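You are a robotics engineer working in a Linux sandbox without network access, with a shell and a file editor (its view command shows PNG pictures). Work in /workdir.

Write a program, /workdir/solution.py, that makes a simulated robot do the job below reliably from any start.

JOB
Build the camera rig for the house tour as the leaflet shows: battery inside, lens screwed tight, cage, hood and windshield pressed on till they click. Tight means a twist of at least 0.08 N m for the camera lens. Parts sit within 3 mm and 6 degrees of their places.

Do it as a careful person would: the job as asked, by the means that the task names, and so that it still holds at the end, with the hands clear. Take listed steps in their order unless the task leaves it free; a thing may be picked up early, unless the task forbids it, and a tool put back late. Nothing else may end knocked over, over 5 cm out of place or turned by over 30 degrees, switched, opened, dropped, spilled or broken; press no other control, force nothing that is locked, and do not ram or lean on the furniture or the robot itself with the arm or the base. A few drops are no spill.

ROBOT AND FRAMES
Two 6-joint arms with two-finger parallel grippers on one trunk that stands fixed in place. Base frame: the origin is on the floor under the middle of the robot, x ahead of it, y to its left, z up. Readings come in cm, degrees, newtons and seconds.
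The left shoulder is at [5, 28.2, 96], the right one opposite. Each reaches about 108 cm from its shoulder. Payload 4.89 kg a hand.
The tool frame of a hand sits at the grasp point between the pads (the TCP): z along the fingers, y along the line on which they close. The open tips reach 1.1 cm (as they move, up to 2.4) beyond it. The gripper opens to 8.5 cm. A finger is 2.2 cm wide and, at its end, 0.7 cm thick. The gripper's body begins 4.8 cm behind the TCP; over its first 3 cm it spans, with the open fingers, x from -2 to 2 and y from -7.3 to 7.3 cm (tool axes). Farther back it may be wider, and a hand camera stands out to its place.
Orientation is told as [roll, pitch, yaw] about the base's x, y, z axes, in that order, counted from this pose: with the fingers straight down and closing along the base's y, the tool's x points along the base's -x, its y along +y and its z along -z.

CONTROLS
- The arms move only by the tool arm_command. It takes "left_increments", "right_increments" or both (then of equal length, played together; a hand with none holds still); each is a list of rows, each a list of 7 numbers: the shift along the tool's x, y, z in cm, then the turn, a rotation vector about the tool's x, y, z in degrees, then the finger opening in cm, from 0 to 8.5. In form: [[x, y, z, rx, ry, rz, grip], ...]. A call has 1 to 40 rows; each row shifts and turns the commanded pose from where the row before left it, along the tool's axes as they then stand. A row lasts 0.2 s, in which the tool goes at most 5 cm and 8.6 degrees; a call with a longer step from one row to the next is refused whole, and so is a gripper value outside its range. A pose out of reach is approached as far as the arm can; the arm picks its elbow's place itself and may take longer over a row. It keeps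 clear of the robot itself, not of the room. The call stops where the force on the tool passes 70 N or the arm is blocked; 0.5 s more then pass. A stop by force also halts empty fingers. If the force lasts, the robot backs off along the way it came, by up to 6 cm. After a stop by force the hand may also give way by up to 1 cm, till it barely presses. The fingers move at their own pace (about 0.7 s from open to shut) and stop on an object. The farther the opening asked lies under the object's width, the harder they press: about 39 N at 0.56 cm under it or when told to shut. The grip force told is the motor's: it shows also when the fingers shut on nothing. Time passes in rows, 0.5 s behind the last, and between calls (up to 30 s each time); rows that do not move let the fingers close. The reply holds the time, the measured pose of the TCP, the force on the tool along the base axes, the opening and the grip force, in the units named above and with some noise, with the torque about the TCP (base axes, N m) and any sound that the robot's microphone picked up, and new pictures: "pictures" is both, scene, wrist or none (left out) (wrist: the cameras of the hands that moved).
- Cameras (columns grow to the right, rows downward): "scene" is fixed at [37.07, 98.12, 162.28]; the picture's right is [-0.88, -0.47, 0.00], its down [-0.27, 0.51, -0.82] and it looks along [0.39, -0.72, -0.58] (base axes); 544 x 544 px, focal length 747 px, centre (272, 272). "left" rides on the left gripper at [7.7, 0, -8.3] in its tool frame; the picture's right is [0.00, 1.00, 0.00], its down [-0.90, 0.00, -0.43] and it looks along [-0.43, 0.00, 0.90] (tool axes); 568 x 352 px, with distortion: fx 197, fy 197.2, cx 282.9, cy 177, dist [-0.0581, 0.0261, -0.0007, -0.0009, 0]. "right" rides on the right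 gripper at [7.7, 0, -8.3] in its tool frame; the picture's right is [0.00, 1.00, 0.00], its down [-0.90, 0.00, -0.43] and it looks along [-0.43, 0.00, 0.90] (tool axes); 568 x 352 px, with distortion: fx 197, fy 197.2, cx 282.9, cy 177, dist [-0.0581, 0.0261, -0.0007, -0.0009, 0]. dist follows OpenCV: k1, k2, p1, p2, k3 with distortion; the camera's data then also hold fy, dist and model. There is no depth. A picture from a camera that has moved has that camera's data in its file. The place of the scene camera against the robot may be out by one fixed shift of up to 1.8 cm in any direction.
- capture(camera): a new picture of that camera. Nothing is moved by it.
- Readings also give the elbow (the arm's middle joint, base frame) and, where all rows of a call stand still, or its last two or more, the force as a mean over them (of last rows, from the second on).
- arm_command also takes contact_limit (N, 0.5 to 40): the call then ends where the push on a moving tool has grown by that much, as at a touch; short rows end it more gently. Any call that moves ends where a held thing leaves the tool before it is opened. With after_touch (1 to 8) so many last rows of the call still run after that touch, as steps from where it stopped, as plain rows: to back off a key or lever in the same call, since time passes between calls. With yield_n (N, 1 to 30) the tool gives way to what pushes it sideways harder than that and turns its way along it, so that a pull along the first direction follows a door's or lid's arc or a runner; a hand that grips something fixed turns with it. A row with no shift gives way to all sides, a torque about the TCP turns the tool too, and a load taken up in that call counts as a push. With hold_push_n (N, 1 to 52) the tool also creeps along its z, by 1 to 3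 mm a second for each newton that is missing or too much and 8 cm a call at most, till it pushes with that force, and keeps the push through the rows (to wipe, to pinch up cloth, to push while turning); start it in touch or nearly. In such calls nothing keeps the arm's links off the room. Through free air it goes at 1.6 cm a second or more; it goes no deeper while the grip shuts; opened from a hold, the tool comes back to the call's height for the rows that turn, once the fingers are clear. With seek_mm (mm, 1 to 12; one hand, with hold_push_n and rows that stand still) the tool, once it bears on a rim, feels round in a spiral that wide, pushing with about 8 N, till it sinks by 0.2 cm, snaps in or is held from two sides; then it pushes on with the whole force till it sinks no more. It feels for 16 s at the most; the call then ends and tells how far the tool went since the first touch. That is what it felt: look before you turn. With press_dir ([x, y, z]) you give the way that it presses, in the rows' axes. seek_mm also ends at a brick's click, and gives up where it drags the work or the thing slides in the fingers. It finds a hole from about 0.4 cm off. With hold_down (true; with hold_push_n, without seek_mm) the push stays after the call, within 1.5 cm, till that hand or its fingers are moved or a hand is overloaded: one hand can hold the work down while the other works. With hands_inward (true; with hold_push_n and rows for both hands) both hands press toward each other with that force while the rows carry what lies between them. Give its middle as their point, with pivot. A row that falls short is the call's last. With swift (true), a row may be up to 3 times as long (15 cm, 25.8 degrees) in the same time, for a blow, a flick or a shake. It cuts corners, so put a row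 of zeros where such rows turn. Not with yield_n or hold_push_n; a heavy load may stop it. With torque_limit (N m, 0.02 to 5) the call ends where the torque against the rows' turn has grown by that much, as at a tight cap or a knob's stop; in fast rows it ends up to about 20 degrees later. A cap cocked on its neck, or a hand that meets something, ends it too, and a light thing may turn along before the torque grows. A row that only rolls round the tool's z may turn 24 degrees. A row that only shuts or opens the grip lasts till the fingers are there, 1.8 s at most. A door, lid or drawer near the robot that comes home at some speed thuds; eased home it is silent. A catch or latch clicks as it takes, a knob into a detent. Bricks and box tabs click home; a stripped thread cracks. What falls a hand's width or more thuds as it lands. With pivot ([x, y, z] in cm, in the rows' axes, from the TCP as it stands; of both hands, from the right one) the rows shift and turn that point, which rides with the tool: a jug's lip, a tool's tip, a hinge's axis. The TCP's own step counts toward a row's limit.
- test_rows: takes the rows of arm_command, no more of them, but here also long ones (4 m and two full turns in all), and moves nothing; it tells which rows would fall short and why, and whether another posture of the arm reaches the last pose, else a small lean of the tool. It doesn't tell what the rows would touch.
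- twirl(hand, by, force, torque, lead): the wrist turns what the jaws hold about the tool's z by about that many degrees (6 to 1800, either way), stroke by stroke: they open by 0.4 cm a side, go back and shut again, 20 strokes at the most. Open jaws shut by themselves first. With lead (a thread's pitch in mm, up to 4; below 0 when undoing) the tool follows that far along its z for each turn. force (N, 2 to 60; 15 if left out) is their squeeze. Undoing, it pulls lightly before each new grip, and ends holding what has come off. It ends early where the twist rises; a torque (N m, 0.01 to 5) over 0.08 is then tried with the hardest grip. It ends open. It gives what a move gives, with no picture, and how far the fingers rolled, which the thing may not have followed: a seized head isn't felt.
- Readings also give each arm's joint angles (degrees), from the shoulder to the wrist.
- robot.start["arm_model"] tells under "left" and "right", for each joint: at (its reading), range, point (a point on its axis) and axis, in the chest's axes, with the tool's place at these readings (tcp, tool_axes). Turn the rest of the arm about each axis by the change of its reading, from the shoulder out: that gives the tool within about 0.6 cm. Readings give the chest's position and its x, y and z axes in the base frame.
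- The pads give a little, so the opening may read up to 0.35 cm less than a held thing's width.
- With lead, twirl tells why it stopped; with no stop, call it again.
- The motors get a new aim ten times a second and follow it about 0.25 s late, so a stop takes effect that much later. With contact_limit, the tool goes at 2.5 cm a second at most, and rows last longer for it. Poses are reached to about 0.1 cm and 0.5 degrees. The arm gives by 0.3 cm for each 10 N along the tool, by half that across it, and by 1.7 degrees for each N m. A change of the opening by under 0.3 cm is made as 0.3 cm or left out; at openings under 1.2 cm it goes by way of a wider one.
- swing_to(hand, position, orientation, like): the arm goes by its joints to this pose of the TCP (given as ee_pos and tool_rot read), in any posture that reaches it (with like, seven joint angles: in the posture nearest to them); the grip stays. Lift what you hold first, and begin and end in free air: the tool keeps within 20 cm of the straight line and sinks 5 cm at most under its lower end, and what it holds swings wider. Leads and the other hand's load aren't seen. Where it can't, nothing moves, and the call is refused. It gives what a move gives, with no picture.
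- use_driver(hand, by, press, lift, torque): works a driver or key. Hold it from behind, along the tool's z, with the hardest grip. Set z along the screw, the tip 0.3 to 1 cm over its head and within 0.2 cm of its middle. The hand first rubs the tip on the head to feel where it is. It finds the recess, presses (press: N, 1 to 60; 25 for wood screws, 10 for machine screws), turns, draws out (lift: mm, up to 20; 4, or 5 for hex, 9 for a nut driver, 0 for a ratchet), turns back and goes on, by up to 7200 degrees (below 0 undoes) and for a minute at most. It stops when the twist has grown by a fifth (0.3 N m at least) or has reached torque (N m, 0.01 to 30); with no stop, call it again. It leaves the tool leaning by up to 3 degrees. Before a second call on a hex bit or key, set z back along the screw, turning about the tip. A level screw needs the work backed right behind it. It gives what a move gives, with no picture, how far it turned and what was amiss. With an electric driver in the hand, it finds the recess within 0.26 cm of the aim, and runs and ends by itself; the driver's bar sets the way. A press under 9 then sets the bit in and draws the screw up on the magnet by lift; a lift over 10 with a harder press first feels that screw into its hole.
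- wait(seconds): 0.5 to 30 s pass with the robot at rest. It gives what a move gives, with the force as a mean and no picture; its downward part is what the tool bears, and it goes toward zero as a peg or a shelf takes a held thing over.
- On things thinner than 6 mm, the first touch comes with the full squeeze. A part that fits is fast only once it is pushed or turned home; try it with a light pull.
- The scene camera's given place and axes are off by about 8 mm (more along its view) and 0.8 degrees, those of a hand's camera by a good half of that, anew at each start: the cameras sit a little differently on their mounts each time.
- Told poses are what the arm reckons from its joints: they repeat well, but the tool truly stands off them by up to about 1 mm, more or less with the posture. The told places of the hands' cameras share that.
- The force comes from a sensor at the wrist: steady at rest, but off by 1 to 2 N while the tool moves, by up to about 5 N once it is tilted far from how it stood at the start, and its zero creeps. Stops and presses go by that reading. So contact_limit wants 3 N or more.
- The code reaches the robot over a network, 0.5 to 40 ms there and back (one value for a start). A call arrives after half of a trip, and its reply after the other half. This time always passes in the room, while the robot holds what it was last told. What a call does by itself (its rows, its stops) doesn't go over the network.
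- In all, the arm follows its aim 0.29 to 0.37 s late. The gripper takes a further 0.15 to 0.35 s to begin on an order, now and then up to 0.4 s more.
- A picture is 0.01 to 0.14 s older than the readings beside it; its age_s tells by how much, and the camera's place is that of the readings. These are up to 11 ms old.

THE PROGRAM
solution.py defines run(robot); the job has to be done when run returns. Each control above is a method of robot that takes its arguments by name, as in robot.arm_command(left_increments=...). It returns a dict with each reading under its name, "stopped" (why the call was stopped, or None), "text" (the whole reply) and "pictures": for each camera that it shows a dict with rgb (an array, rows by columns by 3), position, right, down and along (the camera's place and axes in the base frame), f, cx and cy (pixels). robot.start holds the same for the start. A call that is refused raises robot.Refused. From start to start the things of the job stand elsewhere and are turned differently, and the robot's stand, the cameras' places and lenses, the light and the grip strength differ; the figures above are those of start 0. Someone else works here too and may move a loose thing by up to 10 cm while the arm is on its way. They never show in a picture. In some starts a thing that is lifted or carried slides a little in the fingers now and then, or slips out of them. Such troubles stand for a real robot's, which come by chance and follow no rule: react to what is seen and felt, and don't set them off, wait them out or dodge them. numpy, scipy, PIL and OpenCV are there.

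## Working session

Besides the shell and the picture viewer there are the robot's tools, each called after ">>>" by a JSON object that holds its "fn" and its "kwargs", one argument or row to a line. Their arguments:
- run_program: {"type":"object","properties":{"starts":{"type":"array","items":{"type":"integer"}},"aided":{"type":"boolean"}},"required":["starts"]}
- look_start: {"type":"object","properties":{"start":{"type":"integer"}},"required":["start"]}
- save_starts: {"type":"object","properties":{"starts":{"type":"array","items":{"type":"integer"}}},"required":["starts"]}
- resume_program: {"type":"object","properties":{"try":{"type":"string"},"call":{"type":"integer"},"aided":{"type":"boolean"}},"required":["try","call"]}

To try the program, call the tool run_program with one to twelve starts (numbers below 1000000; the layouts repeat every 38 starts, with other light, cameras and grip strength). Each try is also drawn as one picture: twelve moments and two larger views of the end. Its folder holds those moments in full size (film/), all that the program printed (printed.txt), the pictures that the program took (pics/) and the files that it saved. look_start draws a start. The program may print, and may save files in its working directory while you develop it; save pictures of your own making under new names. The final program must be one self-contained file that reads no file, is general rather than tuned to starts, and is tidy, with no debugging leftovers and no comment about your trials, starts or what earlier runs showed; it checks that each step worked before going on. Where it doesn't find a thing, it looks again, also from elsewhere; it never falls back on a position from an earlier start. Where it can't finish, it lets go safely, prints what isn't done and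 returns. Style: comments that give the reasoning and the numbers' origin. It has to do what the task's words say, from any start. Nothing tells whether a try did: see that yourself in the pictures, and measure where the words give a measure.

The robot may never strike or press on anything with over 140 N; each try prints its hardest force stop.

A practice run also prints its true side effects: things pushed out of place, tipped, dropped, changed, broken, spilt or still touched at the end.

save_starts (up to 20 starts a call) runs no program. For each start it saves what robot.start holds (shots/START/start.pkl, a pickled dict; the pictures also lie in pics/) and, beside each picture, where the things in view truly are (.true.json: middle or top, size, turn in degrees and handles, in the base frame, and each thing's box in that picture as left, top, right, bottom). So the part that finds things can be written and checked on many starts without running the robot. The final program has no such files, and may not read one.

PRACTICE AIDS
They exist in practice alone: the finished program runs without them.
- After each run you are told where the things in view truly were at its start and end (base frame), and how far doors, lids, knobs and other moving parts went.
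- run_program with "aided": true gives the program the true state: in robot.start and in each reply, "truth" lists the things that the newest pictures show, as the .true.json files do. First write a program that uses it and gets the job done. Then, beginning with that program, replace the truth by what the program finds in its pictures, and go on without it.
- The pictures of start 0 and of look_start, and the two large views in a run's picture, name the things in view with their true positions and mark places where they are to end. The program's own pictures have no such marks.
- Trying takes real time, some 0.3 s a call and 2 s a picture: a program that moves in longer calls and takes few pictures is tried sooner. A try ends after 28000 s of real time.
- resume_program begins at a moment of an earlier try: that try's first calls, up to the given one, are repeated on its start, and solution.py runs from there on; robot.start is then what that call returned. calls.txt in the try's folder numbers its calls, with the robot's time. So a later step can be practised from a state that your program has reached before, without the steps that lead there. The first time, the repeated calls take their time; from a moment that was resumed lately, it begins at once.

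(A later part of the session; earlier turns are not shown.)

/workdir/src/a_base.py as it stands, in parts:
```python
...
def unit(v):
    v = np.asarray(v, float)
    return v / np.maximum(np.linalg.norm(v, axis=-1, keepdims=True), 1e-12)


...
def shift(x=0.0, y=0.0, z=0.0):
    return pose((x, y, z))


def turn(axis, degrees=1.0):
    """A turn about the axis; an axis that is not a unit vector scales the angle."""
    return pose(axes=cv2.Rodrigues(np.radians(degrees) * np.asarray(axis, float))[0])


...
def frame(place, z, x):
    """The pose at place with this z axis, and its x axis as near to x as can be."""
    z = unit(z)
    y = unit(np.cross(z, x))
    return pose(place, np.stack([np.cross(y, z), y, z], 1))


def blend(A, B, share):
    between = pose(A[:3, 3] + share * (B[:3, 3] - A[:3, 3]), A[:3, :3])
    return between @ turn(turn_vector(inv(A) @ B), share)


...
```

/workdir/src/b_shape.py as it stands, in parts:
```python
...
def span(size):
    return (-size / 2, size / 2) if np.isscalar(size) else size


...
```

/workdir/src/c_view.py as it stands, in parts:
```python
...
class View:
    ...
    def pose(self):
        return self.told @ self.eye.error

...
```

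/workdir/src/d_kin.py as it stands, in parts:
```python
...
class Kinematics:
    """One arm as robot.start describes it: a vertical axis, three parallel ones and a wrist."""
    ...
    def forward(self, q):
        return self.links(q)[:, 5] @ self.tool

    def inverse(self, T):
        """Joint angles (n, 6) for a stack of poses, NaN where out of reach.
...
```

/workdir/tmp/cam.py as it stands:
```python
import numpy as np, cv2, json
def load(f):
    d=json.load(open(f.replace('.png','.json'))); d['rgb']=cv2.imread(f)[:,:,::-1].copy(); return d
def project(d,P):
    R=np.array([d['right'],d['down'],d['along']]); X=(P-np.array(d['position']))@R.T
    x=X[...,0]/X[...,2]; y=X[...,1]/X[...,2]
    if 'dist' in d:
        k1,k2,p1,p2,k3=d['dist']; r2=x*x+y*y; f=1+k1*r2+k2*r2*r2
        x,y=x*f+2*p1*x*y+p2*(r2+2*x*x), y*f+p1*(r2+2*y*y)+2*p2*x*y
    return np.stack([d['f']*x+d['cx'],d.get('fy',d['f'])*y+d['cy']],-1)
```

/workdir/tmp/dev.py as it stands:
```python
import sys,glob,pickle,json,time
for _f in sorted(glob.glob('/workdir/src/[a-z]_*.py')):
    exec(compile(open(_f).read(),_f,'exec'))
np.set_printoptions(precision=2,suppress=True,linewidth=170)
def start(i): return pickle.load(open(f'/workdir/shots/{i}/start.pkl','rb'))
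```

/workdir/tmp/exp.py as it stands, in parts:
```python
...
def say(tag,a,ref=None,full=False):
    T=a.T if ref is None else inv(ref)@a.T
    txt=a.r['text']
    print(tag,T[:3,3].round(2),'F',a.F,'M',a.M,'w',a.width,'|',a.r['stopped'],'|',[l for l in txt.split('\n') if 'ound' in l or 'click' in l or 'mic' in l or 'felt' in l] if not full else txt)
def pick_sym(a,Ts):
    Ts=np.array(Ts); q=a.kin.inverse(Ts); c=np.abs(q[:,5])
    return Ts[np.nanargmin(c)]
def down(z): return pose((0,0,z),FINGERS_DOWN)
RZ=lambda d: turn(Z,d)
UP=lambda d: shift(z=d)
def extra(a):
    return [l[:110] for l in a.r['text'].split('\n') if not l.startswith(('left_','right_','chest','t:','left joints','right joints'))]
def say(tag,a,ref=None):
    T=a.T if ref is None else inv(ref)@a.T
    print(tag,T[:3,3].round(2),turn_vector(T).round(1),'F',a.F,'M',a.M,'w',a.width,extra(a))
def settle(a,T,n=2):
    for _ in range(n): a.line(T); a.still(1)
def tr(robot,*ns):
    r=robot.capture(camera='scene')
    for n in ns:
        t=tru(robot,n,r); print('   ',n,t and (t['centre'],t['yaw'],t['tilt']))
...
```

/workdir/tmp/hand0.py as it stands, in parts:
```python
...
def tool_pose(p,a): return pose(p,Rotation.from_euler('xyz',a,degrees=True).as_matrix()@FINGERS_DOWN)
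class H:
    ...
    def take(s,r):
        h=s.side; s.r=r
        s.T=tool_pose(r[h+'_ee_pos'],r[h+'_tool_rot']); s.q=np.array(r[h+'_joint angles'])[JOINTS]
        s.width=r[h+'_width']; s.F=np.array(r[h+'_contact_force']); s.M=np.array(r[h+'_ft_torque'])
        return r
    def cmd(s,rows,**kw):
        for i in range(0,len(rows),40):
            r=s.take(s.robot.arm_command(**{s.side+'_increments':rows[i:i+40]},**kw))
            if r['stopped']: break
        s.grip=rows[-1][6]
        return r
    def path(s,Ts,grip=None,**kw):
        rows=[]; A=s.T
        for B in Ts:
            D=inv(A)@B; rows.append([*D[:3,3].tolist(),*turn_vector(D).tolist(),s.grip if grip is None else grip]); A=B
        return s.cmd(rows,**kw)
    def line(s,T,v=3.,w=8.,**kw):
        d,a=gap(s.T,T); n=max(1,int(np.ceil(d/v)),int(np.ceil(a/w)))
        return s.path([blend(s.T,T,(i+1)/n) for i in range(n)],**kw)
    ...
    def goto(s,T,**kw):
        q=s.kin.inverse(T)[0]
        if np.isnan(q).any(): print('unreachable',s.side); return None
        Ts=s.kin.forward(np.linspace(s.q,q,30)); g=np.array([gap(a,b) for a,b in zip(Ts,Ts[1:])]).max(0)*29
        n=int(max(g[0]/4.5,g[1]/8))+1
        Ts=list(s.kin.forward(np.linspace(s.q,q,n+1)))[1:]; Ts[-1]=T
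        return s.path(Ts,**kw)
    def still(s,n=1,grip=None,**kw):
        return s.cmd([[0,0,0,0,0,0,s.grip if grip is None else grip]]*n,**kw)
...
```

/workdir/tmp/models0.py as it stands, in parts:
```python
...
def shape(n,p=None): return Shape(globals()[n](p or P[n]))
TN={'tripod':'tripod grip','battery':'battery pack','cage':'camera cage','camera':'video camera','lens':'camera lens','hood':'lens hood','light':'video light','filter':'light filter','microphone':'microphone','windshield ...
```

View /workdir/runs/014_start20/film.png

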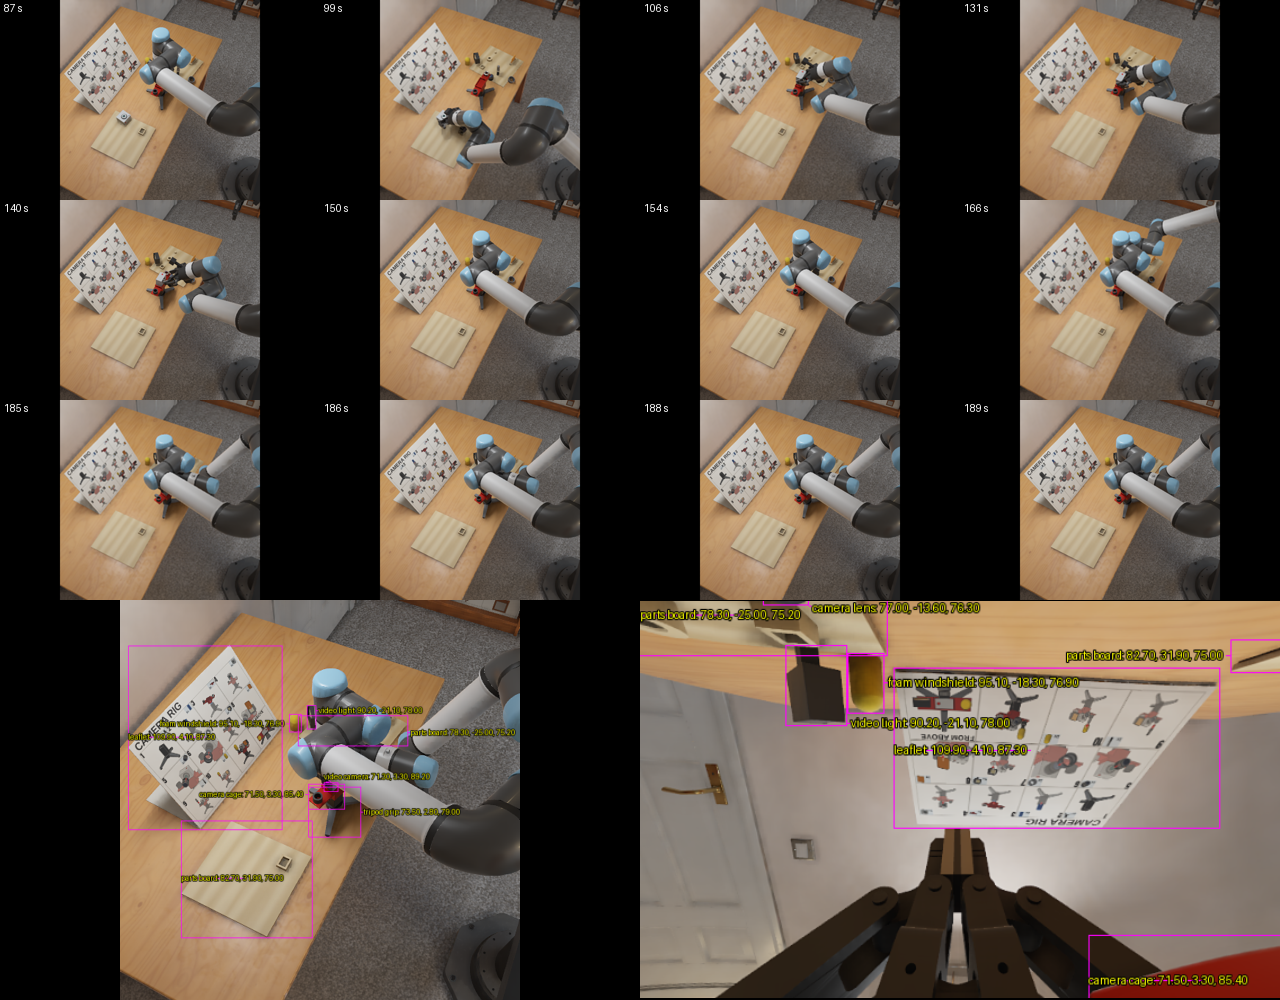

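```bash
cd /workdir && cat runs/014_start20/calls.txt | tail -40 | tr '\n' ';'; ls runs/014_start20/film
```

```text
87 139.5 s arm_command;88 139.5 s capture;89 145.2 s arm_command;90 146.5 s arm_command;91 147.4 s arm_command;92 148.2 s arm_command;93 150.4 s arm_command;94 150.4 s capture;95 152.4 s arm_command;96 153.7 s arm_command;97 153.7 s capture;98 155.8 s arm_command;99 157.1 s arm_command;100 157.1 s capture;101 160.4 s arm_command;102 161.6 s arm_command;103 162.5 s arm_command;104 163.4 s arm_command;105 165.5 s arm_command;106 167.0 s arm_command;107 168.1 s arm_command;108 171.1 s arm_command;109 172.5 s arm_command;110 173.6 s arm_command;111 175.2 s arm_command;112 176.6 s arm_command;113 177.7 s arm_command;114 180.2 s arm_command;115 181.3 s arm_command;116 182.5 s arm_command;117 183.4 s arm_command;118 184.5 s arm_command;119 185.4 s arm_command;120 186.2 s arm_command;121 186.3 s capture;122 186.3 s capture;123 187.7 s arm_command;124 187.7 s capture;125 188.6 s arm_command;126 188.6 s capture;00_87s.png
01_99s.png
02_106s.png
03_131s.png
04_140s.png
05_150s.png
06_154s.png
07_166s.png
08_185s.png
09_186s.png
10_188s.png
11_189s.png
```

```bash
cd /workdir && python3 -c "
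import cv2,numpy as np,glob
fs=sorted(glob.glob('runs/010_start*/pics/*.png'))
ims=[]
for s in range(12):
    fs=sorted(glob.glob(f'runs/010_start{s}/pics/*.png'))[3:]
    ims+= [cv2.imread(fs[5])[:250,70:498],cv2.imread(fs[12])[:250,70:498]]
cv2.imwrite('tmp/a.png',np.vstack([np.hstack(ims[i:i+4]) for i in range(0,24,4)]))
"
```

```text
(no output)
```

View /workdir/tmp/a.png

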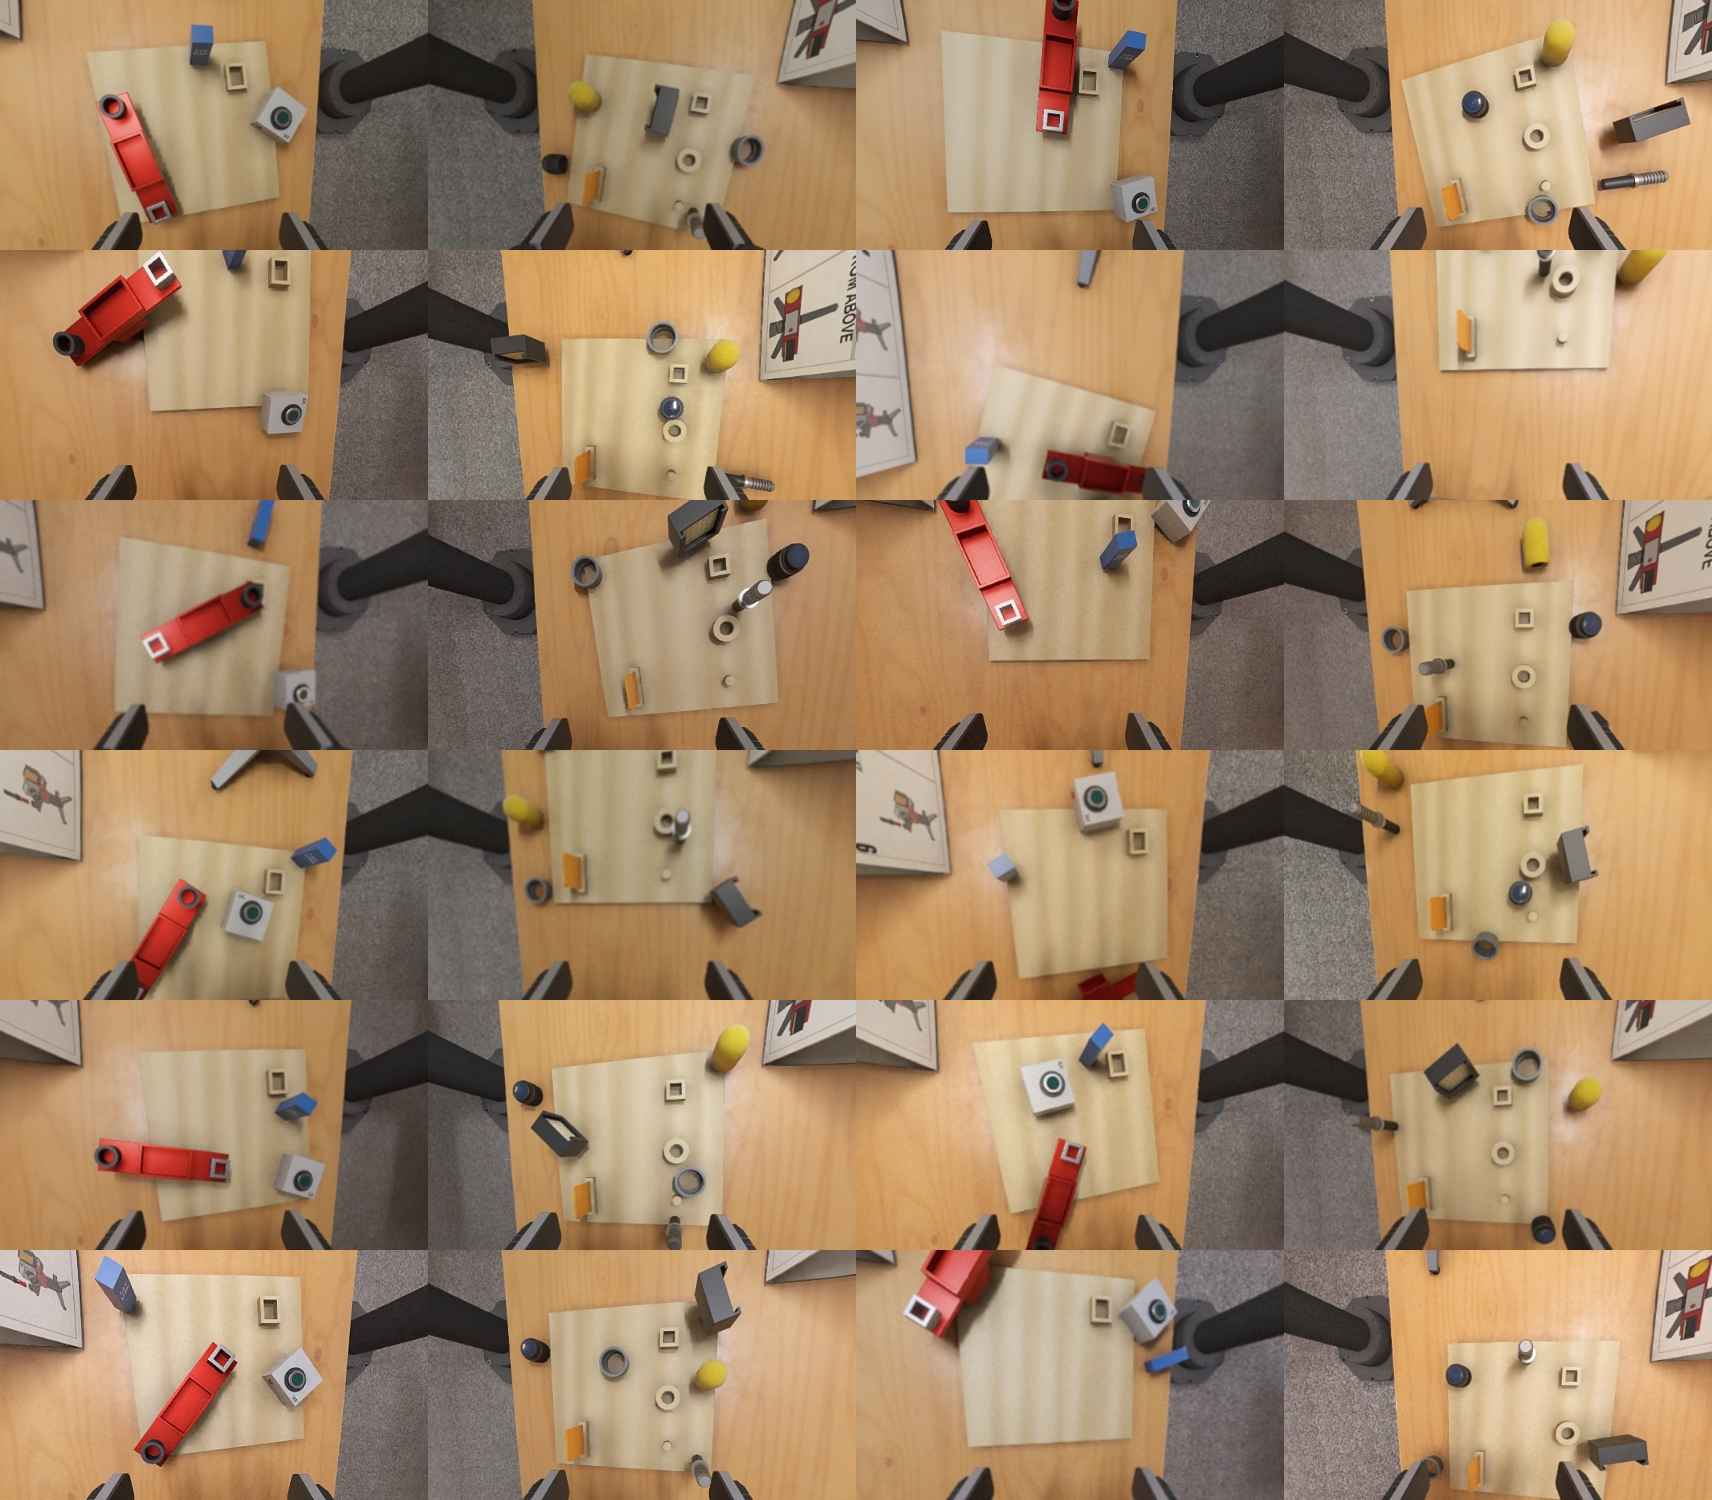

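```bash
cd /workdir && cat > src/e_clear.py <<'EOF'


# ----------------------------------------------------------------------------------------------
# Clearances
# ----------------------------------------------------------------------------------------------

class Bulk:
    """Boxes with rounded corners that enclose something; poses may be stacked, (..., n, 4, 4)."""

    def __init__(self, poses, halves, radii):
        self.poses, self.halves, self.radii = poses, halves, radii

    def __add__(self, other):
        lead = np.broadcast_shapes(self.poses.shape[:-3], other.poses.shape[:-3])
        poses = [np.broadcast_to(b.poses, lead + b.poses.shape[-3:]) for b in (self, other)]
        return Bulk(np.concatenate(poses, -3), np.vstack([self.halves, other.halves]),
                    np.r_[self.radii, other.radii])

    def at(self, T):
        return Bulk(T[..., None, :, :] @ self.poses, self.halves, self.radii)

    def grown(self, margin):
        return Bulk(self.poses, self.halves, self.radii + margin)

    def clearance(self, others, enough=3.0):
        """For each stacked pose the gap to the others: never too large, below 0 on overlap."""
        mine = self.poses.reshape(-1, len(self.radii), 4, 4)
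        least = np.full(len(mine), float(enough))
        axes, places = others.poses[:, :3, :3], others.poses[:, :3, 3]
        centres = (mine[..., :3, 3] @ np.hstack(axes)).reshape(*mine.shape[:2], -1, 3)
        centres -= np.einsum("kij,ki->kj", axes, places)
        outside = np.linalg.norm(np.maximum(np.abs(centres) - others.halves, 0), axis=-1)
        reach = np.linalg.norm(self.halves, axis=1) + self.radii
        m, i, k = np.nonzero(outside - reach[:, None] - others.radii < enough)
        # Each near pair in the other box's frame. The gap along any line is a lower bound; it is
        # exact along a face's normal, across two edges, or between the nearest points.
        R, t = np.swapaxes(axes[k], 1, 2) @ mine[m, i, :3, :3], centres[m, i, k]
        a, b, point = self.halves[i], others.halves[k], t
        for _ in range(3):
            on_other = np.clip(point, -b, b)
            local = np.clip(np.einsum("pij,pi->pj", R, on_other - t), -a, a)
            point = t + np.einsum("pij,pj->pi", R, local)
        own = np.swapaxes(R, 1, 2)
        lines = unit(np.concatenate([np.broadcast_to(np.eye(3), R.shape), own,
                                     (point - np.clip(point, -b, b))[:, None]]
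                                    + [np.cross(own, e) for e in np.eye(3)], 1))
        gaps = (np.abs(lines @ t[..., None]) - np.abs(lines) @ b[..., None]
                - np.abs(lines @ R) @ a[..., None])[..., 0]
        gaps[np.linalg.norm(lines, axis=-1) < 0.5] = -np.inf
        np.minimum.at(least, m, gaps.max(1, initial=-np.inf) - self.radii[i] - others.radii[k])
        return least


NOTHING = Bulk(np.zeros((0, 4, 4)), np.zeros((0, 3)), np.zeros(0))


def crate(x, y, z, radius=0.0):
    """A box along the axes; each extent is a (from, to) pair, or a size about zero."""
    ends = np.array([span(x), span(y), span(z)], float)
    return Bulk(pose(ends.mean(1))[None], np.abs(ends @ [-0.5, 0.5])[None], np.array([radius]))


def bar(a, b, radius, width=0.0):
    """A rod from a to b, widened across itself toward x."""
    a, b = np.array(a, float), np.array(b, float)
    across = X if abs(unit(b - a)[0]) < 0.99 else Y
    return crate(width, 0, (0, np.linalg.norm(b - a)), radius).at(frame(a, b - a, across))


def fingertip(width):
    """How far the fingers reach past the TCP: each swings on a link of 5.7 cm."""
    return -3.285 + np.sqrt(32.66 - (width / 2 - 0.58) ** 2)


def finger_links(width):
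    """The pivots (0, y, z) of one finger's linkage: inner root, inner end, outer end, knuckle."""
    tip, swing = fingertip(width), np.radians(46) * (1 - width / 8.5) - 0.12
    return np.array([(0, 1.32, -7.75), (0, width / 2 + 0.75, tip - 4.45),
                     (0, width / 2 + 2.55, tip - 5.1),
                     (0, 3.06 + 3.17 * np.cos(swing), -8.35 + 3.17 * np.sin(swing))])


def finger_bulk(width):
    face, tip = width / 2, fingertip(width)
    one = (crate(2.2, (face, face + 0.7), (tip - 3.8, tip))
           + crate(1.5, (face + 0.7, face + 1.35), (tip - 3.8, tip - 0.6)))
    return one + one.at(turn(Z, 180))


def palm_bulk(width):
    """The hand but for its two finger ends: linkage, body, camera and plug."""
    root, inner, outer, knuckle = finger_links(width)
    one = bar(root, inner, 0.7, 2.6) + bar(inner, outer, 0.7, 1.4) + bar(outer, knuckle, 0.8, 1.2)
    return (one + one.at(turn(Z, 180)) + crate(4.0, 7.6, (-9.0, -5.3))
            + crate(2.0, 3.0, (-13.0, -11.0), 2.8) + crate((6.5, 10.3), 4.0, (-12.4, -8.5))
            + crate((3.0, 8.0), 3.0, (-14.5, -11.0)) + crate((-5.7, -3.0), 3.4, (-13.0, -8.9)))


def arm_bulk(kin, q):
    """The arm from the shoulder to the flange, at each of the joint angles q."""
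    _, shoulder, elbow, pitch, roll, _ = kin.points
    side, tool = kin.axes[1] * np.sign(kin.axes[1] @ (elbow - pitch)), kin.tool[:3, 2]
    out = unit(kin.wrist - roll)
    upper_end = elbow + side * (side @ (shoulder - elbow))
    rods = [(1, shoulder, upper_end, 6.0), (2, elbow, upper_end, 6.5), (2, elbow, pitch, 4.5),
            (3, pitch + 2 * unit(pitch - roll), roll, 4.2), (4, roll - 2 * out, kin.wrist, 4.2),
            (4, kin.wrist - 2 * tool, kin.wrist + 8 * tool, 4.2)]
    links = kin.links(q)
    return sum((bar(a, b, radius).at(links[:, i]) for i, a, b, radius in rods), NOTHING)
EOF
cd tmp; python3 -c "
from hand0 import *
k=Kinematics(start(20),'left'); print(k.points,k.wrist)
b=arm_bulk(k,k.at); print(b.poses[0,:,:3,3],b.halves)
kr=Kinematics(start(20),'right')
q=np.array([k.at+np.random.randn(6)*20 for _ in range(500)])
t=time.time(); A=arm_bulk(k,q)+(palm_bulk(5)+finger_bulk(5)).at(k.forward(q)); O=arm_bulk(kr,kr.at); O=Bulk(O.poses[0],O.halves,O.radii)+crate((60,140),200,(70,74))
c=A.clearance(O); print(time.time()-t,c[:30])
print(crate(2,2,2).at(shift(3,3,3)).clearance(crate(2,2,2)), bar((0,0,0),(0,0,10),1).at(shift(2,2,12)).clearance(bar((0,0,0),(0,0,10),1)))
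import cam
d=cam.load('/workdir/runs/014_start20/pics/'+sorted(f for f in __import__('os').listdir('/workdir/runs/014_start20/pics') if f.endswith('scene.png'))[-1])
"
ls /workdir/runs/013_start20/pics | head -40
```

```text
[[  6.01  42.    96.  ]
 [  7.36  28.27  96.  ]
 [ 20.26  42.69 136.04]
 [ 57.8   46.38 125.35]
 [ 59.04  33.74 125.35]
 [ 68.99  34.69 115.35]] [ 68.99  34.72 125.35]
[[ 14.45  28.97 116.02]
 [ 20.9   36.18 136.04]
 [ 39.03  44.53 130.69]
 [ 58.32  41.06 125.35]
 [ 63.02  34.13 125.35]
 [ 68.99  34.71 122.35]] [[ 0.    0.   21.25]
 [ 0.    0.    6.55]
 [ 0.    0.   19.6 ]
 [ 0.    0.    7.35]
 [ 0.    0.    6.  ]
 [ 0.    0.    5.  ]]
0.016756057739257812 [ 3.    3.    3.    3.    3.    3.    3.    3.    3.    3.    3.    3.    3.    3.   -4.24  3.    3.   -0.5   3.    3.    3.    3.    3.    3.    3.    3.    3.    3.
  3.    3.  ]
[1.73] [1.46]
075_scene.json
075_scene.png
092_left.json
092_left.png
092_scene.json
092_scene.png
093_scene.json
093_scene.png
095_scene.json
095_scene.png
098_scene.json
098_scene.png
100_scene.json
100_scene.png
102_scene.json
102_scene.png
104_scene.json
104_scene.png
107_left.json
107_left.png
107_scene.json
107_scene.png
108_scene.json
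108_scene.png
```

```bash
cd /workdir && python3 - <<'EOF'
s=open('src/e_clear.py').read()
s=s.replace("""    side, tool = kin.axes[1] * np.sign(kin.axes[1] @ (elbow - pitch)), kin.tool[:3, 2]
    out = unit(kin.wrist - roll)
    upper_end = elbow + side * (side @ (shoulder - elbow))
""","""    tool, out = kin.tool[:3, 2], unit(kin.wrist - roll)
    upper_end = elbow + kin.axes[1] * (kin.axes[1] @ (shoulder - elbow))
""")
open('src/e_clear.py','w').write(s)
EOF
cat >> tmp/exp.py <<'EOF'
def one(b): return Bulk(b.poses.reshape(-1,4,4),b.halves,b.radii)
def body(a,T=None,w=None):
    w=a.width if w is None else w; T=a.T if T is None else T; T=np.reshape(T,(-1,4,4)); q=a.kin.inverse(T); bad=np.isnan(q).any(1)
    return arm_bulk(a.kin,np.nan_to_num(q))+(palm_bulk(w)+finger_bulk(w)).at(T),bad
def clear(a,Ts,obs,w=None):
    b,bad=body(a,np.array(Ts),w); return np.where(bad,-9,b.clearance(obs))
def obstacles(robot,skip=()):
    o=crate((60,140),200,(70,74))
    for t in robot.capture(camera='scene')['truth']:
        if t['name'] in [M.TN[s] for s in skip] or t['name']=='parts board' or t['name']=='leaflet': continue
        sz=t['size']
        if t['name']=='tripod grip': o=o+(crate(3.6,3,(0,10))+crate(16,(-5,9),(0,2))).at(pose(t['centre'])@RZ(t['yaw'])@shift(0,-2,-5)); continue
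        if t['name']=='video camera' and t['tilt']>45: sz=[5.6,3.7,5.6]
        o=o+crate(*sz).at(pose(t['centre'])@RZ(t['yaw']))
    return o
PARK={h:tool_pose([55,sg*50,104],[0,0,0]) for h,sg in (('left',1),('right',-1))}
EOF
cat > solution.py <<'EOF'
import sys; sys.path.insert(0,'/workdir/tmp')
from exp import *
RIG=pose((77.12,-.33,74))@RZ(-90)
CAM=RIG@pose((0,1.6,15.0))@turn(X,90)
LENS=CAM@shift(0,.55,3.2)
def run(robot):
    L,R=H(robot,'left',start(20)),H(robot,'right',start(20))
    L.line(UP(6)@L.T); L.goto(PARK['left'])
    S=pose((77.0,-13.5,74.8)); O=obstacles(robot,['lens'])
    g=down(1.0+M.tip(3.3)); angs=np.arange(0,360,15); c=clear(R,[S@g@RZ(a) for a in angs],O,4.5); print(c)
    c2=np.minimum(c,np.roll(c,-6)); a0=angs[c2.argmax()]; print(a0,c2.max())
    for a in (a0+90,a0):
        G=S@g@RZ(a)
        R.goto(UP(12)@G,grip=4.5) if a!=a0 else R.goto(UP(4)@G)
        R.line(G); settle(R,G,1); R.still(1,grip=0); say('grip',R,G)
        if a!=a0: R.still(1,grip=4.5); R.line(UP(4)@R.T)
    R.line(UP(8)@R.T)
    G=pick_sym(R,[LENS@g@RZ(a) for a in range(0,360,90)]); print(R.kin.inverse(G))
    R.goto(shift(-6,-12,2)@G); R.goto(G@shift(z=-3)); settle(R,G@shift(z=-1.2))
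    HL=CAM@frame((0,1.6,1.6),-Y,Z); print('left clear',clear(L,[HL],one(body(R,G)[0]),7.5))
    L.goto(UP(7)@HL,grip=7.5); L.line(HL); settle(L,HL,1); L.still(1,grip=0); say('grip',L,HL)
    for d in ((.02,0,0),(.02,0,0),(.05,0,0),(-.05,0,0),(-.05,0,0),(0,.05,0),(0,.05,0),(0,-.1,0)):
        R.cmd([[*d,0,0,0,0],[0]*7]); print(d,(inv(G)@R.T)[:3,3].round(3))
    settle(R,G@shift(z=-1.2));R.still(1,pictures='both'); robot.capture(camera='left'); say('front',R,G); tr(robot,'lens','camera')
    R.line(G@shift(z=.3),v=.1,contact_limit=4); say('touch',R,G); tr(robot,'lens','camera'); say('left',L,HL)
    R.still(1,pictures='both'); robot.capture(camera='left')
EOF
```

```text
(no output)
```

>>> {"fn": "resume_program", "kwargs": {
  "try": "013_start20",
  "call": 88,
  "aided": true
}}

```text
start 20: the program ran to its end; ended at 201 s after 46 calls; force stops 1, the hardest at 89 N; side effects: rig camera on the floor; rig lens is still touched; rig tripod is still touched; picture: runs/015_start20/film.png
truly, at the start (base frame, cm): tripod grip middle [73.6, -1.4, 79.0], turned 4.0 degrees; battery pack middle [66.5, 22.9, 77.1], turned 16.0 degrees; video camera middle [88.2, 22.5, 76.6], turned 80.0 degrees; video light middle [90.2, -21.1, 78.0], turned 129.0 degrees; light filter middle [70.1, -31.3, 77.4], turned -99.0 degrees; microphone middle [74.5, -18.2, 78.8], turned 49.0 degrees; camera cage middle [92.1, 40.5, 77.4], turned -154.0 degrees; camera lens middle [77.0, -13.5, 76.3], turned 5.0 degrees; lens hood middle [65.6, -17.5, 75.5], turned -7.0 degrees; foam windshield middle [95.1, -18.3, 76.9], turned -91.0 degrees; parts board middle [82.7, 31.9, 75.0], turned -90.0 degrees; parts board middle [78.3, -25.0, 75.2], turned -99.0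 degrees
truly, at the end (base frame, cm): tripod grip middle [64.8, 1.6, 79.6], turned -90.0 degrees; video camera middle [48.7, 0.1, 1.8], turned -94.0 degrees; video light middle [90.2, -21.1, 78.0], turned 129.0 degrees; light filter middle [70.1, -31.3, 77.4], turned -99.0 degrees; microphone middle [74.5, -18.2, 78.8], turned 49.0 degrees; camera cage middle [59.5, 1.6, 75.5], turned -90.0 degrees; camera lens middle [72.8, -0.2, 89.9], turned 90.0 degrees; lens hood middle [65.6, -17.5, 75.5], turned -7.0 degrees; foam windshield middle [95.1, -18.3, 76.9], turned -91.0 degrees; parts board middle [78.3, -25.0, 75.2], turned -99.0 degrees; leaflet middle [109.9, 4.1, 87.3], turned -94.0 degrees; parts board middle [82.7, 31.9, 75.0], turned -90.0 degrees
[-1.93 -1.87 -2.   -1.02 -0.38 -1.37 -1.37 -1.37 -0.58  0.62 -0.55 -9.   -1.93 -1.87 -2.   -1.02 -0.79 -0.95 -0.7  -0.95 -0.79  0.35 -0.55 -1.87]
60 -0.5454482671904333
grip [ 0.02  0.21 -0.17] [-1.5 -0.5  0.2] F [ 0.1 -0.4  2.4] M [0.04 0.05 0.  ] w 3.28 ['stops so far: 1, the hardest at 89 N']
grip [0.01 0.05 0.03] [ 0.2 -0.2 -0.1] F [ 0.8 -0.9  0.7] M [ 0.12  0.08 -0.02] w 3.28 ['stops so far: 1, the hardest at 89 N']
[[ 31.69  65.21  85.75 240.96 121.69   0.  ]]
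left clear [2.06]
grip [ 0.01 -0.02 -0.03] [ 0.1 -0.  -0.2] F [-0.1 -0.4  0.1] M [ 0.06 -0.02  0.02] w 0.0 ['hardest press of base, trunk or arm so far: 81 N', 'stops so far: 2, the hardest at 89 N']
(0.02, 0, 0) [-0.12  0.03 -1.23]
(0.02, 0, 0) [-0.12  0.03 -1.23]
(0.05, 0, 0) [-0.11  0.03 -1.23]
(-0.05, 0, 0) [-0.12  0.03 -1.23]
(-0.05, 0, 0) [-0.12  0.03 -1.24]
(0, 0.05, 0) [-0.12  0.03 -1.24]
(0, 0.05, 0) [-0.12  0.04 -1.23]
(0, -0.1, 0) [-0.12  0.03 -1.23]
front [-0.13  0.04 -1.18] [-0.3  0.2  0.4] F [1.7 3.9 9.6] M [ 0.31  0.22 -0.1 ] w 3.28 ['hardest press of base, trunk or arm so far: 81 N', 'stops so far: 2, the hardest at 89 N']
    lens ([72.8, -0.2, 89.9], 90.0, 90)
    camera ([48.7, 0.1, 1.8], -94.0, 180)
touch [-0.13  0.03 -1.12] [-0.4  0.5  0.4] F [ 2.8 -1.1 -0.4] M [ 0.06 -0.28  0.12] w 3.28 ['hardest press of base, trunk or arm so far: 81 N', 'stops so far: 2, the hardest at 89 N', 'stopped in row 3 (right hand): the force on the tool changed by as much as was asked; the commanded pose now l']
    lens ([72.8, -0.2, 89.9], 90.0, 89)
    camera ([48.7, 0.1, 1.8], -94.0, 180)
left [ 0.01 -0.02 -0.03] [ 0.1 -0.  -0.2] F [-0.1 -0.4  0.1] M [ 0.06 -0.02  0.02] w 0.0 ['hardest press of base, trunk or arm so far: 81 N', 'stops so far: 2, the hardest at 89 N']
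```

```bash
cd /workdir && cat >> tmp/exp.py <<'EOF'
def leg(a,A,B,n):
    qa,qb=a.kin.inverse(np.array([A,B]))
    if np.isnan(qa).any() or np.isnan(qb).any(): return None
    s=np.linspace(0,1,n+1)[1:,None]; Ts=a.kin.forward(qa+s*(qb-qa)); Ts[:,:3,3]=A[:3,3]+s*(B[:3,3]-A[:3,3]); Ts[-1]=B
    return Ts
def legs(a,P,step,ang):
    out=[]
    for A,B in zip(P,P[1:]):
        Ts=leg(a,A,B,20)
        if Ts is None: return None
        g=np.array([gap(x,y) for x,y in zip([A,*Ts],Ts)]).max(0)*20
        out+=list(leg(a,A,B,int(max(g[0]/step,g[1]/ang))+1))+[B]
    return np.array(out)
def travel(a,G,obs,held=None,grip=None,margin=1.5):
    def cl(Ts):
        b,bad=body(a,Ts,max(a.width,grip or 0))
        if held is not None: b=b+held.at(np.reshape(Ts,(-1,4,4)))
        return np.where(bad,-9,b.clearance(obs))
    need=min(margin,cl(np.array([a.T,G])).min()-.2); assert need>0,('ends',cl(np.array([a.T,G])))
    rng=np.random.default_rng(0)
    for k in range(200):
        h=[0,5,10,18][k] if k<4 else rng.uniform(0,20)
        P=[a.T,G] if h==0 else [a.T,UP(h)@a.T,UP(h)@G,G]
        if k>=4: P=[a.T,pose(rng.normal(0,7,3)+[0,0,6])@a.T,pose(rng.normal(0,7,3)+[0,0,6])@G,G]
        Ts=legs(a,P,1.,3.)
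        if Ts is not None and cl(Ts).min()>=need:
            r=a.path(legs(a,P,3.5,7.),grip=grip); assert not r['stopped'],r['stopped']; return
    raise Exception('no route')
def straight(a,G,obs,**kw):
    c=clear(a,[blend(a.T,G,s) for s in np.linspace(0,1,12)],obs).min(); assert c>0,c
    return a.line(G,**kw)
EOF
cat > solution.py <<'EOF'
import sys; sys.path.insert(0,'/workdir/tmp')
from exp import *
RIG=pose((77.12,-.33,74))@RZ(-90)
CAM=RIG@pose((0,1.6,15.0))@turn(X,90)
LENS=CAM@shift(0,.55,3.2)
def run(robot):
    L,R=H(robot,'left',start(20)),H(robot,'right',start(20))
    L.line(UP(6)@L.T); L.goto(PARK['left'])
    for d in ((.02,0,0),(.02,0,0),(.05,0,0),(.05,0,0),(-.05,0,0),(-.05,0,0),(-.05,0,0),(0,.05,0),(0,.05,0),(0,.05,0),(0,-.1,0),(0,-.1,0),(0,0,.05),(0,0,.05),(0,0,-.1)):
        L.cmd([[*d,0,0,0,7],[0]*6+[7]]); print(d,(inv(PARK['left'])@L.T)[:3,3].round(3),end=' ')
    S=pose((77.0,-13.55,74.8)); O=obstacles(robot,['lens']); OL=obstacles(robot)
    g=down(1.0+M.tip(3.3)); G=S@g@RZ(135)
    R.still(1,grip=4.5); travel(R,UP(5)@G,OL); straight(R,G,O); settle(R,G,1); R.still(1,grip=0); say('grip',R,G)
    straight(R,UP(4)@R.T,O)
    G=pick_sym(R,[LENS@g@RZ(a) for a in range(0,360,90)])
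    travel(R,G@shift(z=-3),O,crate(3.3,3.3,(0,3)).at(inv(g))); settle(R,G@shift(z=-1.2))
    HL=CAM@frame((0,1.6,1.6),-Y,Z); O2=obstacles(robot,['lens','camera'])+one(body(R)[0])
    L.still(1,grip=7.5); travel(L,UP(5)@HL,O2); straight(L,HL,O2); settle(L,HL,1); L.still(1,grip=0); say('grip',L,HL)
    settle(R,G@shift(z=-1.2));R.still(1,pictures='both'); robot.capture(camera='left'); say('front',R,G); tr(robot,'lens','camera')
    R.line(G@shift(z=.3),v=.1,contact_limit=4); say('touch',R,G); tr(robot,'lens','camera'); say('left',L,HL)
    R.still(1,pictures='both'); robot.capture(camera='left')
EOF
```

```text
(no output)
```

>>> {"fn": "resume_program", "kwargs": {
  "try": "013_start20",
  "call": 88,
  "aided": true
}}

```text
start 20: the program ran to its end; ended at 206 s after 49 calls; force stops 0; side effects: rig camera is still touched; rig lens is still touched; picture: runs/016_start20/film.png
truly, at the start (base frame, cm): tripod grip middle [73.6, -1.4, 79.0], turned 4.0 degrees; battery pack middle [66.5, 22.9, 77.1], turned 16.0 degrees; video camera middle [88.2, 22.5, 76.6], turned 80.0 degrees; video light middle [90.2, -21.1, 78.0], turned 129.0 degrees; light filter middle [70.1, -31.3, 77.4], turned -99.0 degrees; microphone middle [74.5, -18.2, 78.8], turned 49.0 degrees; camera cage middle [92.1, 40.5, 77.4], turned -154.0 degrees; camera lens middle [77.0, -13.5, 76.3], turned 5.0 degrees; lens hood middle [65.6, -17.5, 75.5], turned -7.0 degrees; foam windshield middle [95.1, -18.3, 76.9], turned -91.0 degrees; parts board middle [82.7, 31.9, 75.0], turned -90.0 degrees; parts board middle [78.3, -25.0, 75.2], turned -99.0 degrees
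truly, at the end (base frame, cm): tripod grip middle [79.2, -0.3, 79.0], turned -90.0 degrees; video camera middle [76.8, -0.3, 89.0], turned -90.0 degrees; video light middle [90.2, -21.1, 78.0], turned 129.0 degrees; light filter middle [70.1, -31.3, 77.4], turned -99.0 degrees; microphone middle [74.5, -18.2, 78.8], turned 49.0 degrees; camera cage middle [77.1, -0.3, 85.4], turned -90.0 degrees; camera lens middle [73.7, -0.3, 89.6], turned 90.0 degrees; lens hood middle [65.6, -17.5, 75.5], turned -7.0 degrees; foam windshield middle [95.1, -18.3, 76.9], turned -91.0 degrees; parts board middle [78.3, -25.0, 75.2], turned -99.0 degrees; leaflet middle [109.9, 4.1, 87.3], turned -94.0 degrees; parts board middle [82.7, 31.9, 75.0], turned -90.0 degrees
(0.02, 0, 0) [ 0.2  -0.12  0.09] (0.02, 0, 0) [ 0.2  -0.12  0.09] (0.05, 0, 0) [ 0.2  -0.12  0.09] (0.05, 0, 0) [ 0.34 -0.07  0.09] (-0.05, 0, 0) [ 0.34 -0.07  0.09] (-0.05, 0, 0) [ 0.19 -0.1   0.1 ] (-0.05, 0, 0) [ 0.19 -0.1   0.09] (0, 0.05, 0) [ 0.15 -0.01  0.08] (0, 0.05, 0) [ 0.15 -0.02  0.08] (0, 0.05, 0) [0.21 0.07 0.08] (0, -0.1, 0) [ 0.17 -0.02  0.08] (0, -0.1, 0) [ 0.12 -0.1   0.06] (0, 0, 0.05) [ 0.19 -0.16  0.16] (0, 0, 0.05) [ 0.19 -0.16  0.17] (0, 0, -0.1) [ 0.19 -0.15  0.05] grip [ 0.04 -0.01 -0.03] [0.2 0.1 0.4] F [ 0.7 -0.4  1.3] M [ 0.08  0.07 -0.01] w 3.28 []
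grip [ 0.05  0.02 -0.07] [ 0.1  0.2 -0. ] F [-0.3  0.1  0.3] M [ 0.02 -0.06  0.01] w 5.59 []
front [-0.02  0.06 -1.19] [ 0.  -0.1  0.2] F [ 2.7 -1.6 -1.8] M [ 0.02 -0.31  0.16] w 3.28 []
    lens ([72.8, -0.2, 89.5], 90.0, 90)
    camera ([76.9, -0.4, 89.0], -90.0, 90)
touch [-0.07 -0.04 -0.32] [ 0.2 -0.   0. ] F [ 4.9 -2.5 -0.2] M [ 0.03 -0.38  0.12] w 3.28 ['stopped in row 10 (right hand): the force on the tool changed by as much as was asked; the commanded pose now ']
    lens ([73.7, -0.3, 89.6], 90.0, 90)
    camera ([76.8, -0.3, 89.0], -90.0, 90)
left [ 0.05  0.02 -0.07] [ 0.1  0.2 -0. ] F [-0.3  0.1  0.3] M [ 0.02 -0.06  0.01] w 5.59 []
```

```bash
cd /workdir && tail -1 runs/016_start20/calls.txt; cat > solution.py <<'EOF'
import sys; sys.path.insert(0,'/workdir/tmp')
from exp import *
RIG=pose((77.12,-.33,74))@RZ(-90)
CAM=RIG@pose((0,1.6,15.0))@turn(X,90)
LENS=CAM@shift(0,.55,3.2)
def run(robot):
    L,R=H(robot,'left',start(20)),H(robot,'right',start(20)); L.grip=R.grip=0
    r=robot.wait(seconds=.5); L.take(r); R.take(r)
    g=down(1.0+M.tip(3.3)); G=pick_sym(R,[LENS@g@RZ(a) for a in range(0,360,90)])
    R.still(5,hold_push_n=5); say('push',R,G); tr(robot,'lens','camera')
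    R.cmd([[0,0,0,0,0,10,0]]*12,hold_push_n=5,torque_limit=.15); say('turn',R,G); tr(robot,'lens','camera')
    for k in range(3):
        r=robot.twirl(hand='right',by=360,force=20,torque=.15,lead=1.5); R.take(r); L.take(r); say('twirl',R,G); print(r['text'].split('chest axes')[1][50:]); tr(robot,'lens','camera'); say('left',L)
    robot.capture(camera='left'); robot.capture(camera='right')
EOF
sed -i 's/l\[:110\] for l/l[:160] for l/' tmp/exp.py
```

```text
137 206.0 s capture
```

>>> {"fn": "resume_program", "kwargs": {
  "try": "016_start20",
  "call": 136,
  "aided": true
}}

```text
start 20: the program ran to its end; ended at 308 s after 13 calls; force stops 0; side effects: rig camera is still touched; picture: runs/017_start20/film.png
truly, at the start (base frame, cm): tripod grip middle [73.6, -1.4, 79.0], turned 4.0 degrees; battery pack middle [66.5, 22.9, 77.1], turned 16.0 degrees; video camera middle [88.2, 22.5, 76.6], turned 80.0 degrees; video light middle [90.2, -21.1, 78.0], turned 129.0 degrees; light filter middle [70.1, -31.3, 77.4], turned -99.0 degrees; microphone middle [74.5, -18.2, 78.8], turned 49.0 degrees; camera cage middle [92.1, 40.5, 77.4], turned -154.0 degrees; camera lens middle [77.0, -13.5, 76.3], turned 5.0 degrees; lens hood middle [65.6, -17.5, 75.5], turned -7.0 degrees; foam windshield middle [95.1, -18.3, 76.9], turned -91.0 degrees; parts board middle [82.7, 31.9, 75.0], turned -90.0 degrees; parts board middle [78.3, -25.0, 75.2], turned -99.0 degrees
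truly, at the end (base frame, cm): tripod grip middle [79.3, -0.3, 79.0], turned -90.0 degrees; video camera middle [76.9, -0.3, 89.0], turned -90.0 degrees; video light middle [90.2, -21.1, 78.0], turned 129.0 degrees; light filter middle [70.1, -31.3, 77.4], turned -99.0 degrees; microphone middle [74.5, -18.2, 78.8], turned 49.0 degrees; camera cage middle [77.2, -0.3, 85.4], turned -90.0 degrees; camera lens middle [74.0, -0.3, 89.6], turned 90.0 degrees; lens hood middle [65.6, -17.5, 75.5], turned -7.0 degrees; foam windshield middle [95.1, -18.3, 76.9], turned -91.0 degrees; parts board middle [78.3, -25.0, 75.2], turned -99.0 degrees; leaflet middle [109.9, 4.1, 87.3], turned -94.0 degrees; parts board middle [82.7, 31.9, 75.0], turned -90.0 degrees
push [-0.07  0.05 -0.16] [ 0.3 -0.1  0.1] F [-3.5 -3.3 -1. ] M [ 0.03 -0.44  0.12] w 3.28 []
    lens ([73.9, -0.2, 89.6], 90.0, 90)
    camera ([77.0, -0.2, 89.0], -90.0, 90)
turn [-0.09  0.07 -0.12] [ -0.2  -0.3 119.9] F [-5.7 -4.7  1.3] M [ 0.   -0.39  0.1 ] w 3.28 []
    lens ([73.9, -0.2, 89.6], 90.0, 90)
    camera ([77.0, -0.2, 89.0], -90.0, 90)
twirl [-0.12 -0.05 -0.12] [ -0.8   0.1 120. ] F [ 3.3 -1.6 -1.3] M [ 0.01 -0.3   0.16] w 4.84 ['fingers rolled: 360.0', 'strokes: 3']
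0]]
fingers rolled: 360.0
strokes: 3
    lens ([73.9, -0.3, 89.6], 90.0, 90)
    camera ([76.9, -0.3, 89.0], -90.0, 90)
left [77.09 -0.26 90.65] [   0.  -179.7    0.2] F [-0.5  0.1 -0.1] M [ 0.01  0.02 -0.01] w 5.59 ['fingers rolled: 360.0', 'strokes: 3']
twirl [-0.09 -0.07 -0.11] [ -0.6  -0.4 119.9] F [ 2.5 -1.  -1.5] M [ 0.   -0.32  0.08] w 4.84 ['fingers rolled: 360.0', 'strokes: 3']
0]]
fingers rolled: 360.0
strokes: 3
    lens ([74.0, -0.3, 89.6], 90.0, 90)
    camera ([76.9, -0.3, 89.0], -90.0, 90)
left [77.1  -0.26 90.65] [   0.  -179.8    0.2] F [ 0.  -0.2 -0.2] M [ 0.03 -0.01  0.  ] w 5.59 ['fingers rolled: 360.0', 'strokes: 3']
twirl [-0.09 -0.04 -0.11] [ 0.  -1.1 14.9] F [ 2.8 -1.4 -1.6] M [ 0.02 -0.34  0.12] w 4.84 ['fingers rolled: 241.0', 'strokes: 4', 'stopped: the twist at the wrist rose to the torque asked for']
0]]
fingers rolled: 241.0
strokes: 4
stopped: the twist at the wrist rose to the torque asked for
    lens ([74.0, -0.3, 89.6], 90.0, 90)
    camera ([76.9, -0.3, 89.0], -90.0, 90)
left [77.1  -0.27 90.65] [   0.  -179.8    0.2] F [ 0.2 -0.1  0.2] M [ 0.    0.05 -0.02] w 5.59 ['fingers rolled: 241.0', 'strokes: 4', 'stopped: the twist at the wrist rose to the torque asked for']
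```

```bash
cd /workdir && tail -1 runs/017_start20/calls.txt; cat > solution.py <<'EOF'
import sys; sys.path.insert(0,'/workdir/tmp')
from exp import *
RIG=pose((77.15,-.3,74))@RZ(-90)
CAM=RIG@pose((0,1.6,15.0))@turn(X,90)
LENS=CAM@shift(0,.58,3.2)
HOOD=LENS@shift(z=2.3)
def run(robot):
    L,R=H(robot,'left',start(20)),H(robot,'right',start(20)); L.grip=0
    R.line(R.T@shift(z=-5)); L.still(1,grip=7.5); L.line(UP(6)@L.T); L.goto(PARK['left'])
    base=L.T.copy()
    for dx,dy in ((0,0),(0,0),(.03,0),(.03,0),(.03,0),(-.03,0),(-.03,.03),(-.03,.03),(0,-.03),(0,-.03)):
        L.cmd([[dx,dy,-.6,0,0,0,7.5],[0]*6+[7.5],[0,0,.3,0,0,0,7.5],[0,0,.3,0,0,0,7.5],[0]*6+[7.5]]); print((dx,dy),(inv(base)@L.T)[:3,3].round(2),end=' ')
    S=pose((65.6,-17.5,74.5)); O=obstacles(robot,['hood']); OL=obstacles(robot)
    g=down(.4+M.tip(4.1)); angs=np.arange(0,360,15); c=clear(R,[S@g@RZ(a) for a in angs],O,5.5); print(c)
    G=UP(.4)@S@g@RZ(angs[c.argmax()])
    R.still(1,grip=5.5); travel(R,UP(5)@G,OL); straight(R,G,O); settle(R,G,1); R.still(1,grip=0); say('grip',R,G)
    straight(R,UP(4)@R.T,O); S=pose((65,-5,74)); G=S@g@RZ(0); O=obstacles(robot,['hood']); c=clear(R,[S@g@RZ(a) for a in angs],O,5.5); print(c)
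    c2=np.minimum(c,np.roll(c,-6)); a0=angs[c2.argmax()]; G=S@g@RZ(a0)
    travel(R,UP(3)@G,O); R.line(UP(.2)@G,v=1); R.still(1,grip=5.5); R.line(G); R.still(1,grip=0);say('grip',R,G);R.still(1,grip=5.5); R.line(UP(3)@G); G=G@RZ(90); R.goto(UP(3)@G); R.line(G); settle(R,G,1); R.still(1,grip=0); say('grip',R,G); tr(robot,'hood')
    straight(R,UP(4)@R.T,O)
    G=pick_sym(R,[HOOD@g@RZ(a) for a in range(0,360,90)])
    travel(R,G@shift(z=-3),O,crate(4.1,4.1,(0,2)).at(inv(g))); settle(R,G@shift(z=-1.4))
    HL=CAM@frame((0,1.6,1.6),-Y,Z); O2=obstacles(robot,['lens','camera','hood'])+one(body(R)[0])
    travel(L,UP(5)@HL,O2); straight(L,HL,O2); settle(L,HL,1); L.still(1,grip=0); say('grip',L,HL)
    settle(R,G@shift(z=-1.2));R.still(1,pictures='both'); robot.capture(camera='left'); say('front',R,G); tr(robot,'hood','lens')
    R.line(G@shift(z=.3),v=.1,contact_limit=4); say('touch',R,G); tr(robot,'hood','camera'); say('left',L,HL)
    R.still(1,pictures='both'); robot.capture(camera='left')
    for f in (5,8,12,16,20,25):
        R.still(5,hold_push_n=f); say('push%d'%f,R,G)
        if 'heard' in R.r['text']: break
    tr(robot,'hood','camera','tripod');robot.capture(camera='left')
    R.line(R.T@shift(z=-.4),v=.1); say('pull',R,G); tr(robot,'hood','camera','tripod')
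    R.line(G@shift(z=0),v=.1); R.still(1,grip=5.5); R.line(R.T@shift(z=-5));L.still(1,grip=7.5); L.line(UP(6)@L.T); tr(robot,'hood','lens','camera','tripod')
EOF
```

```text
149 307.6 s capture
```

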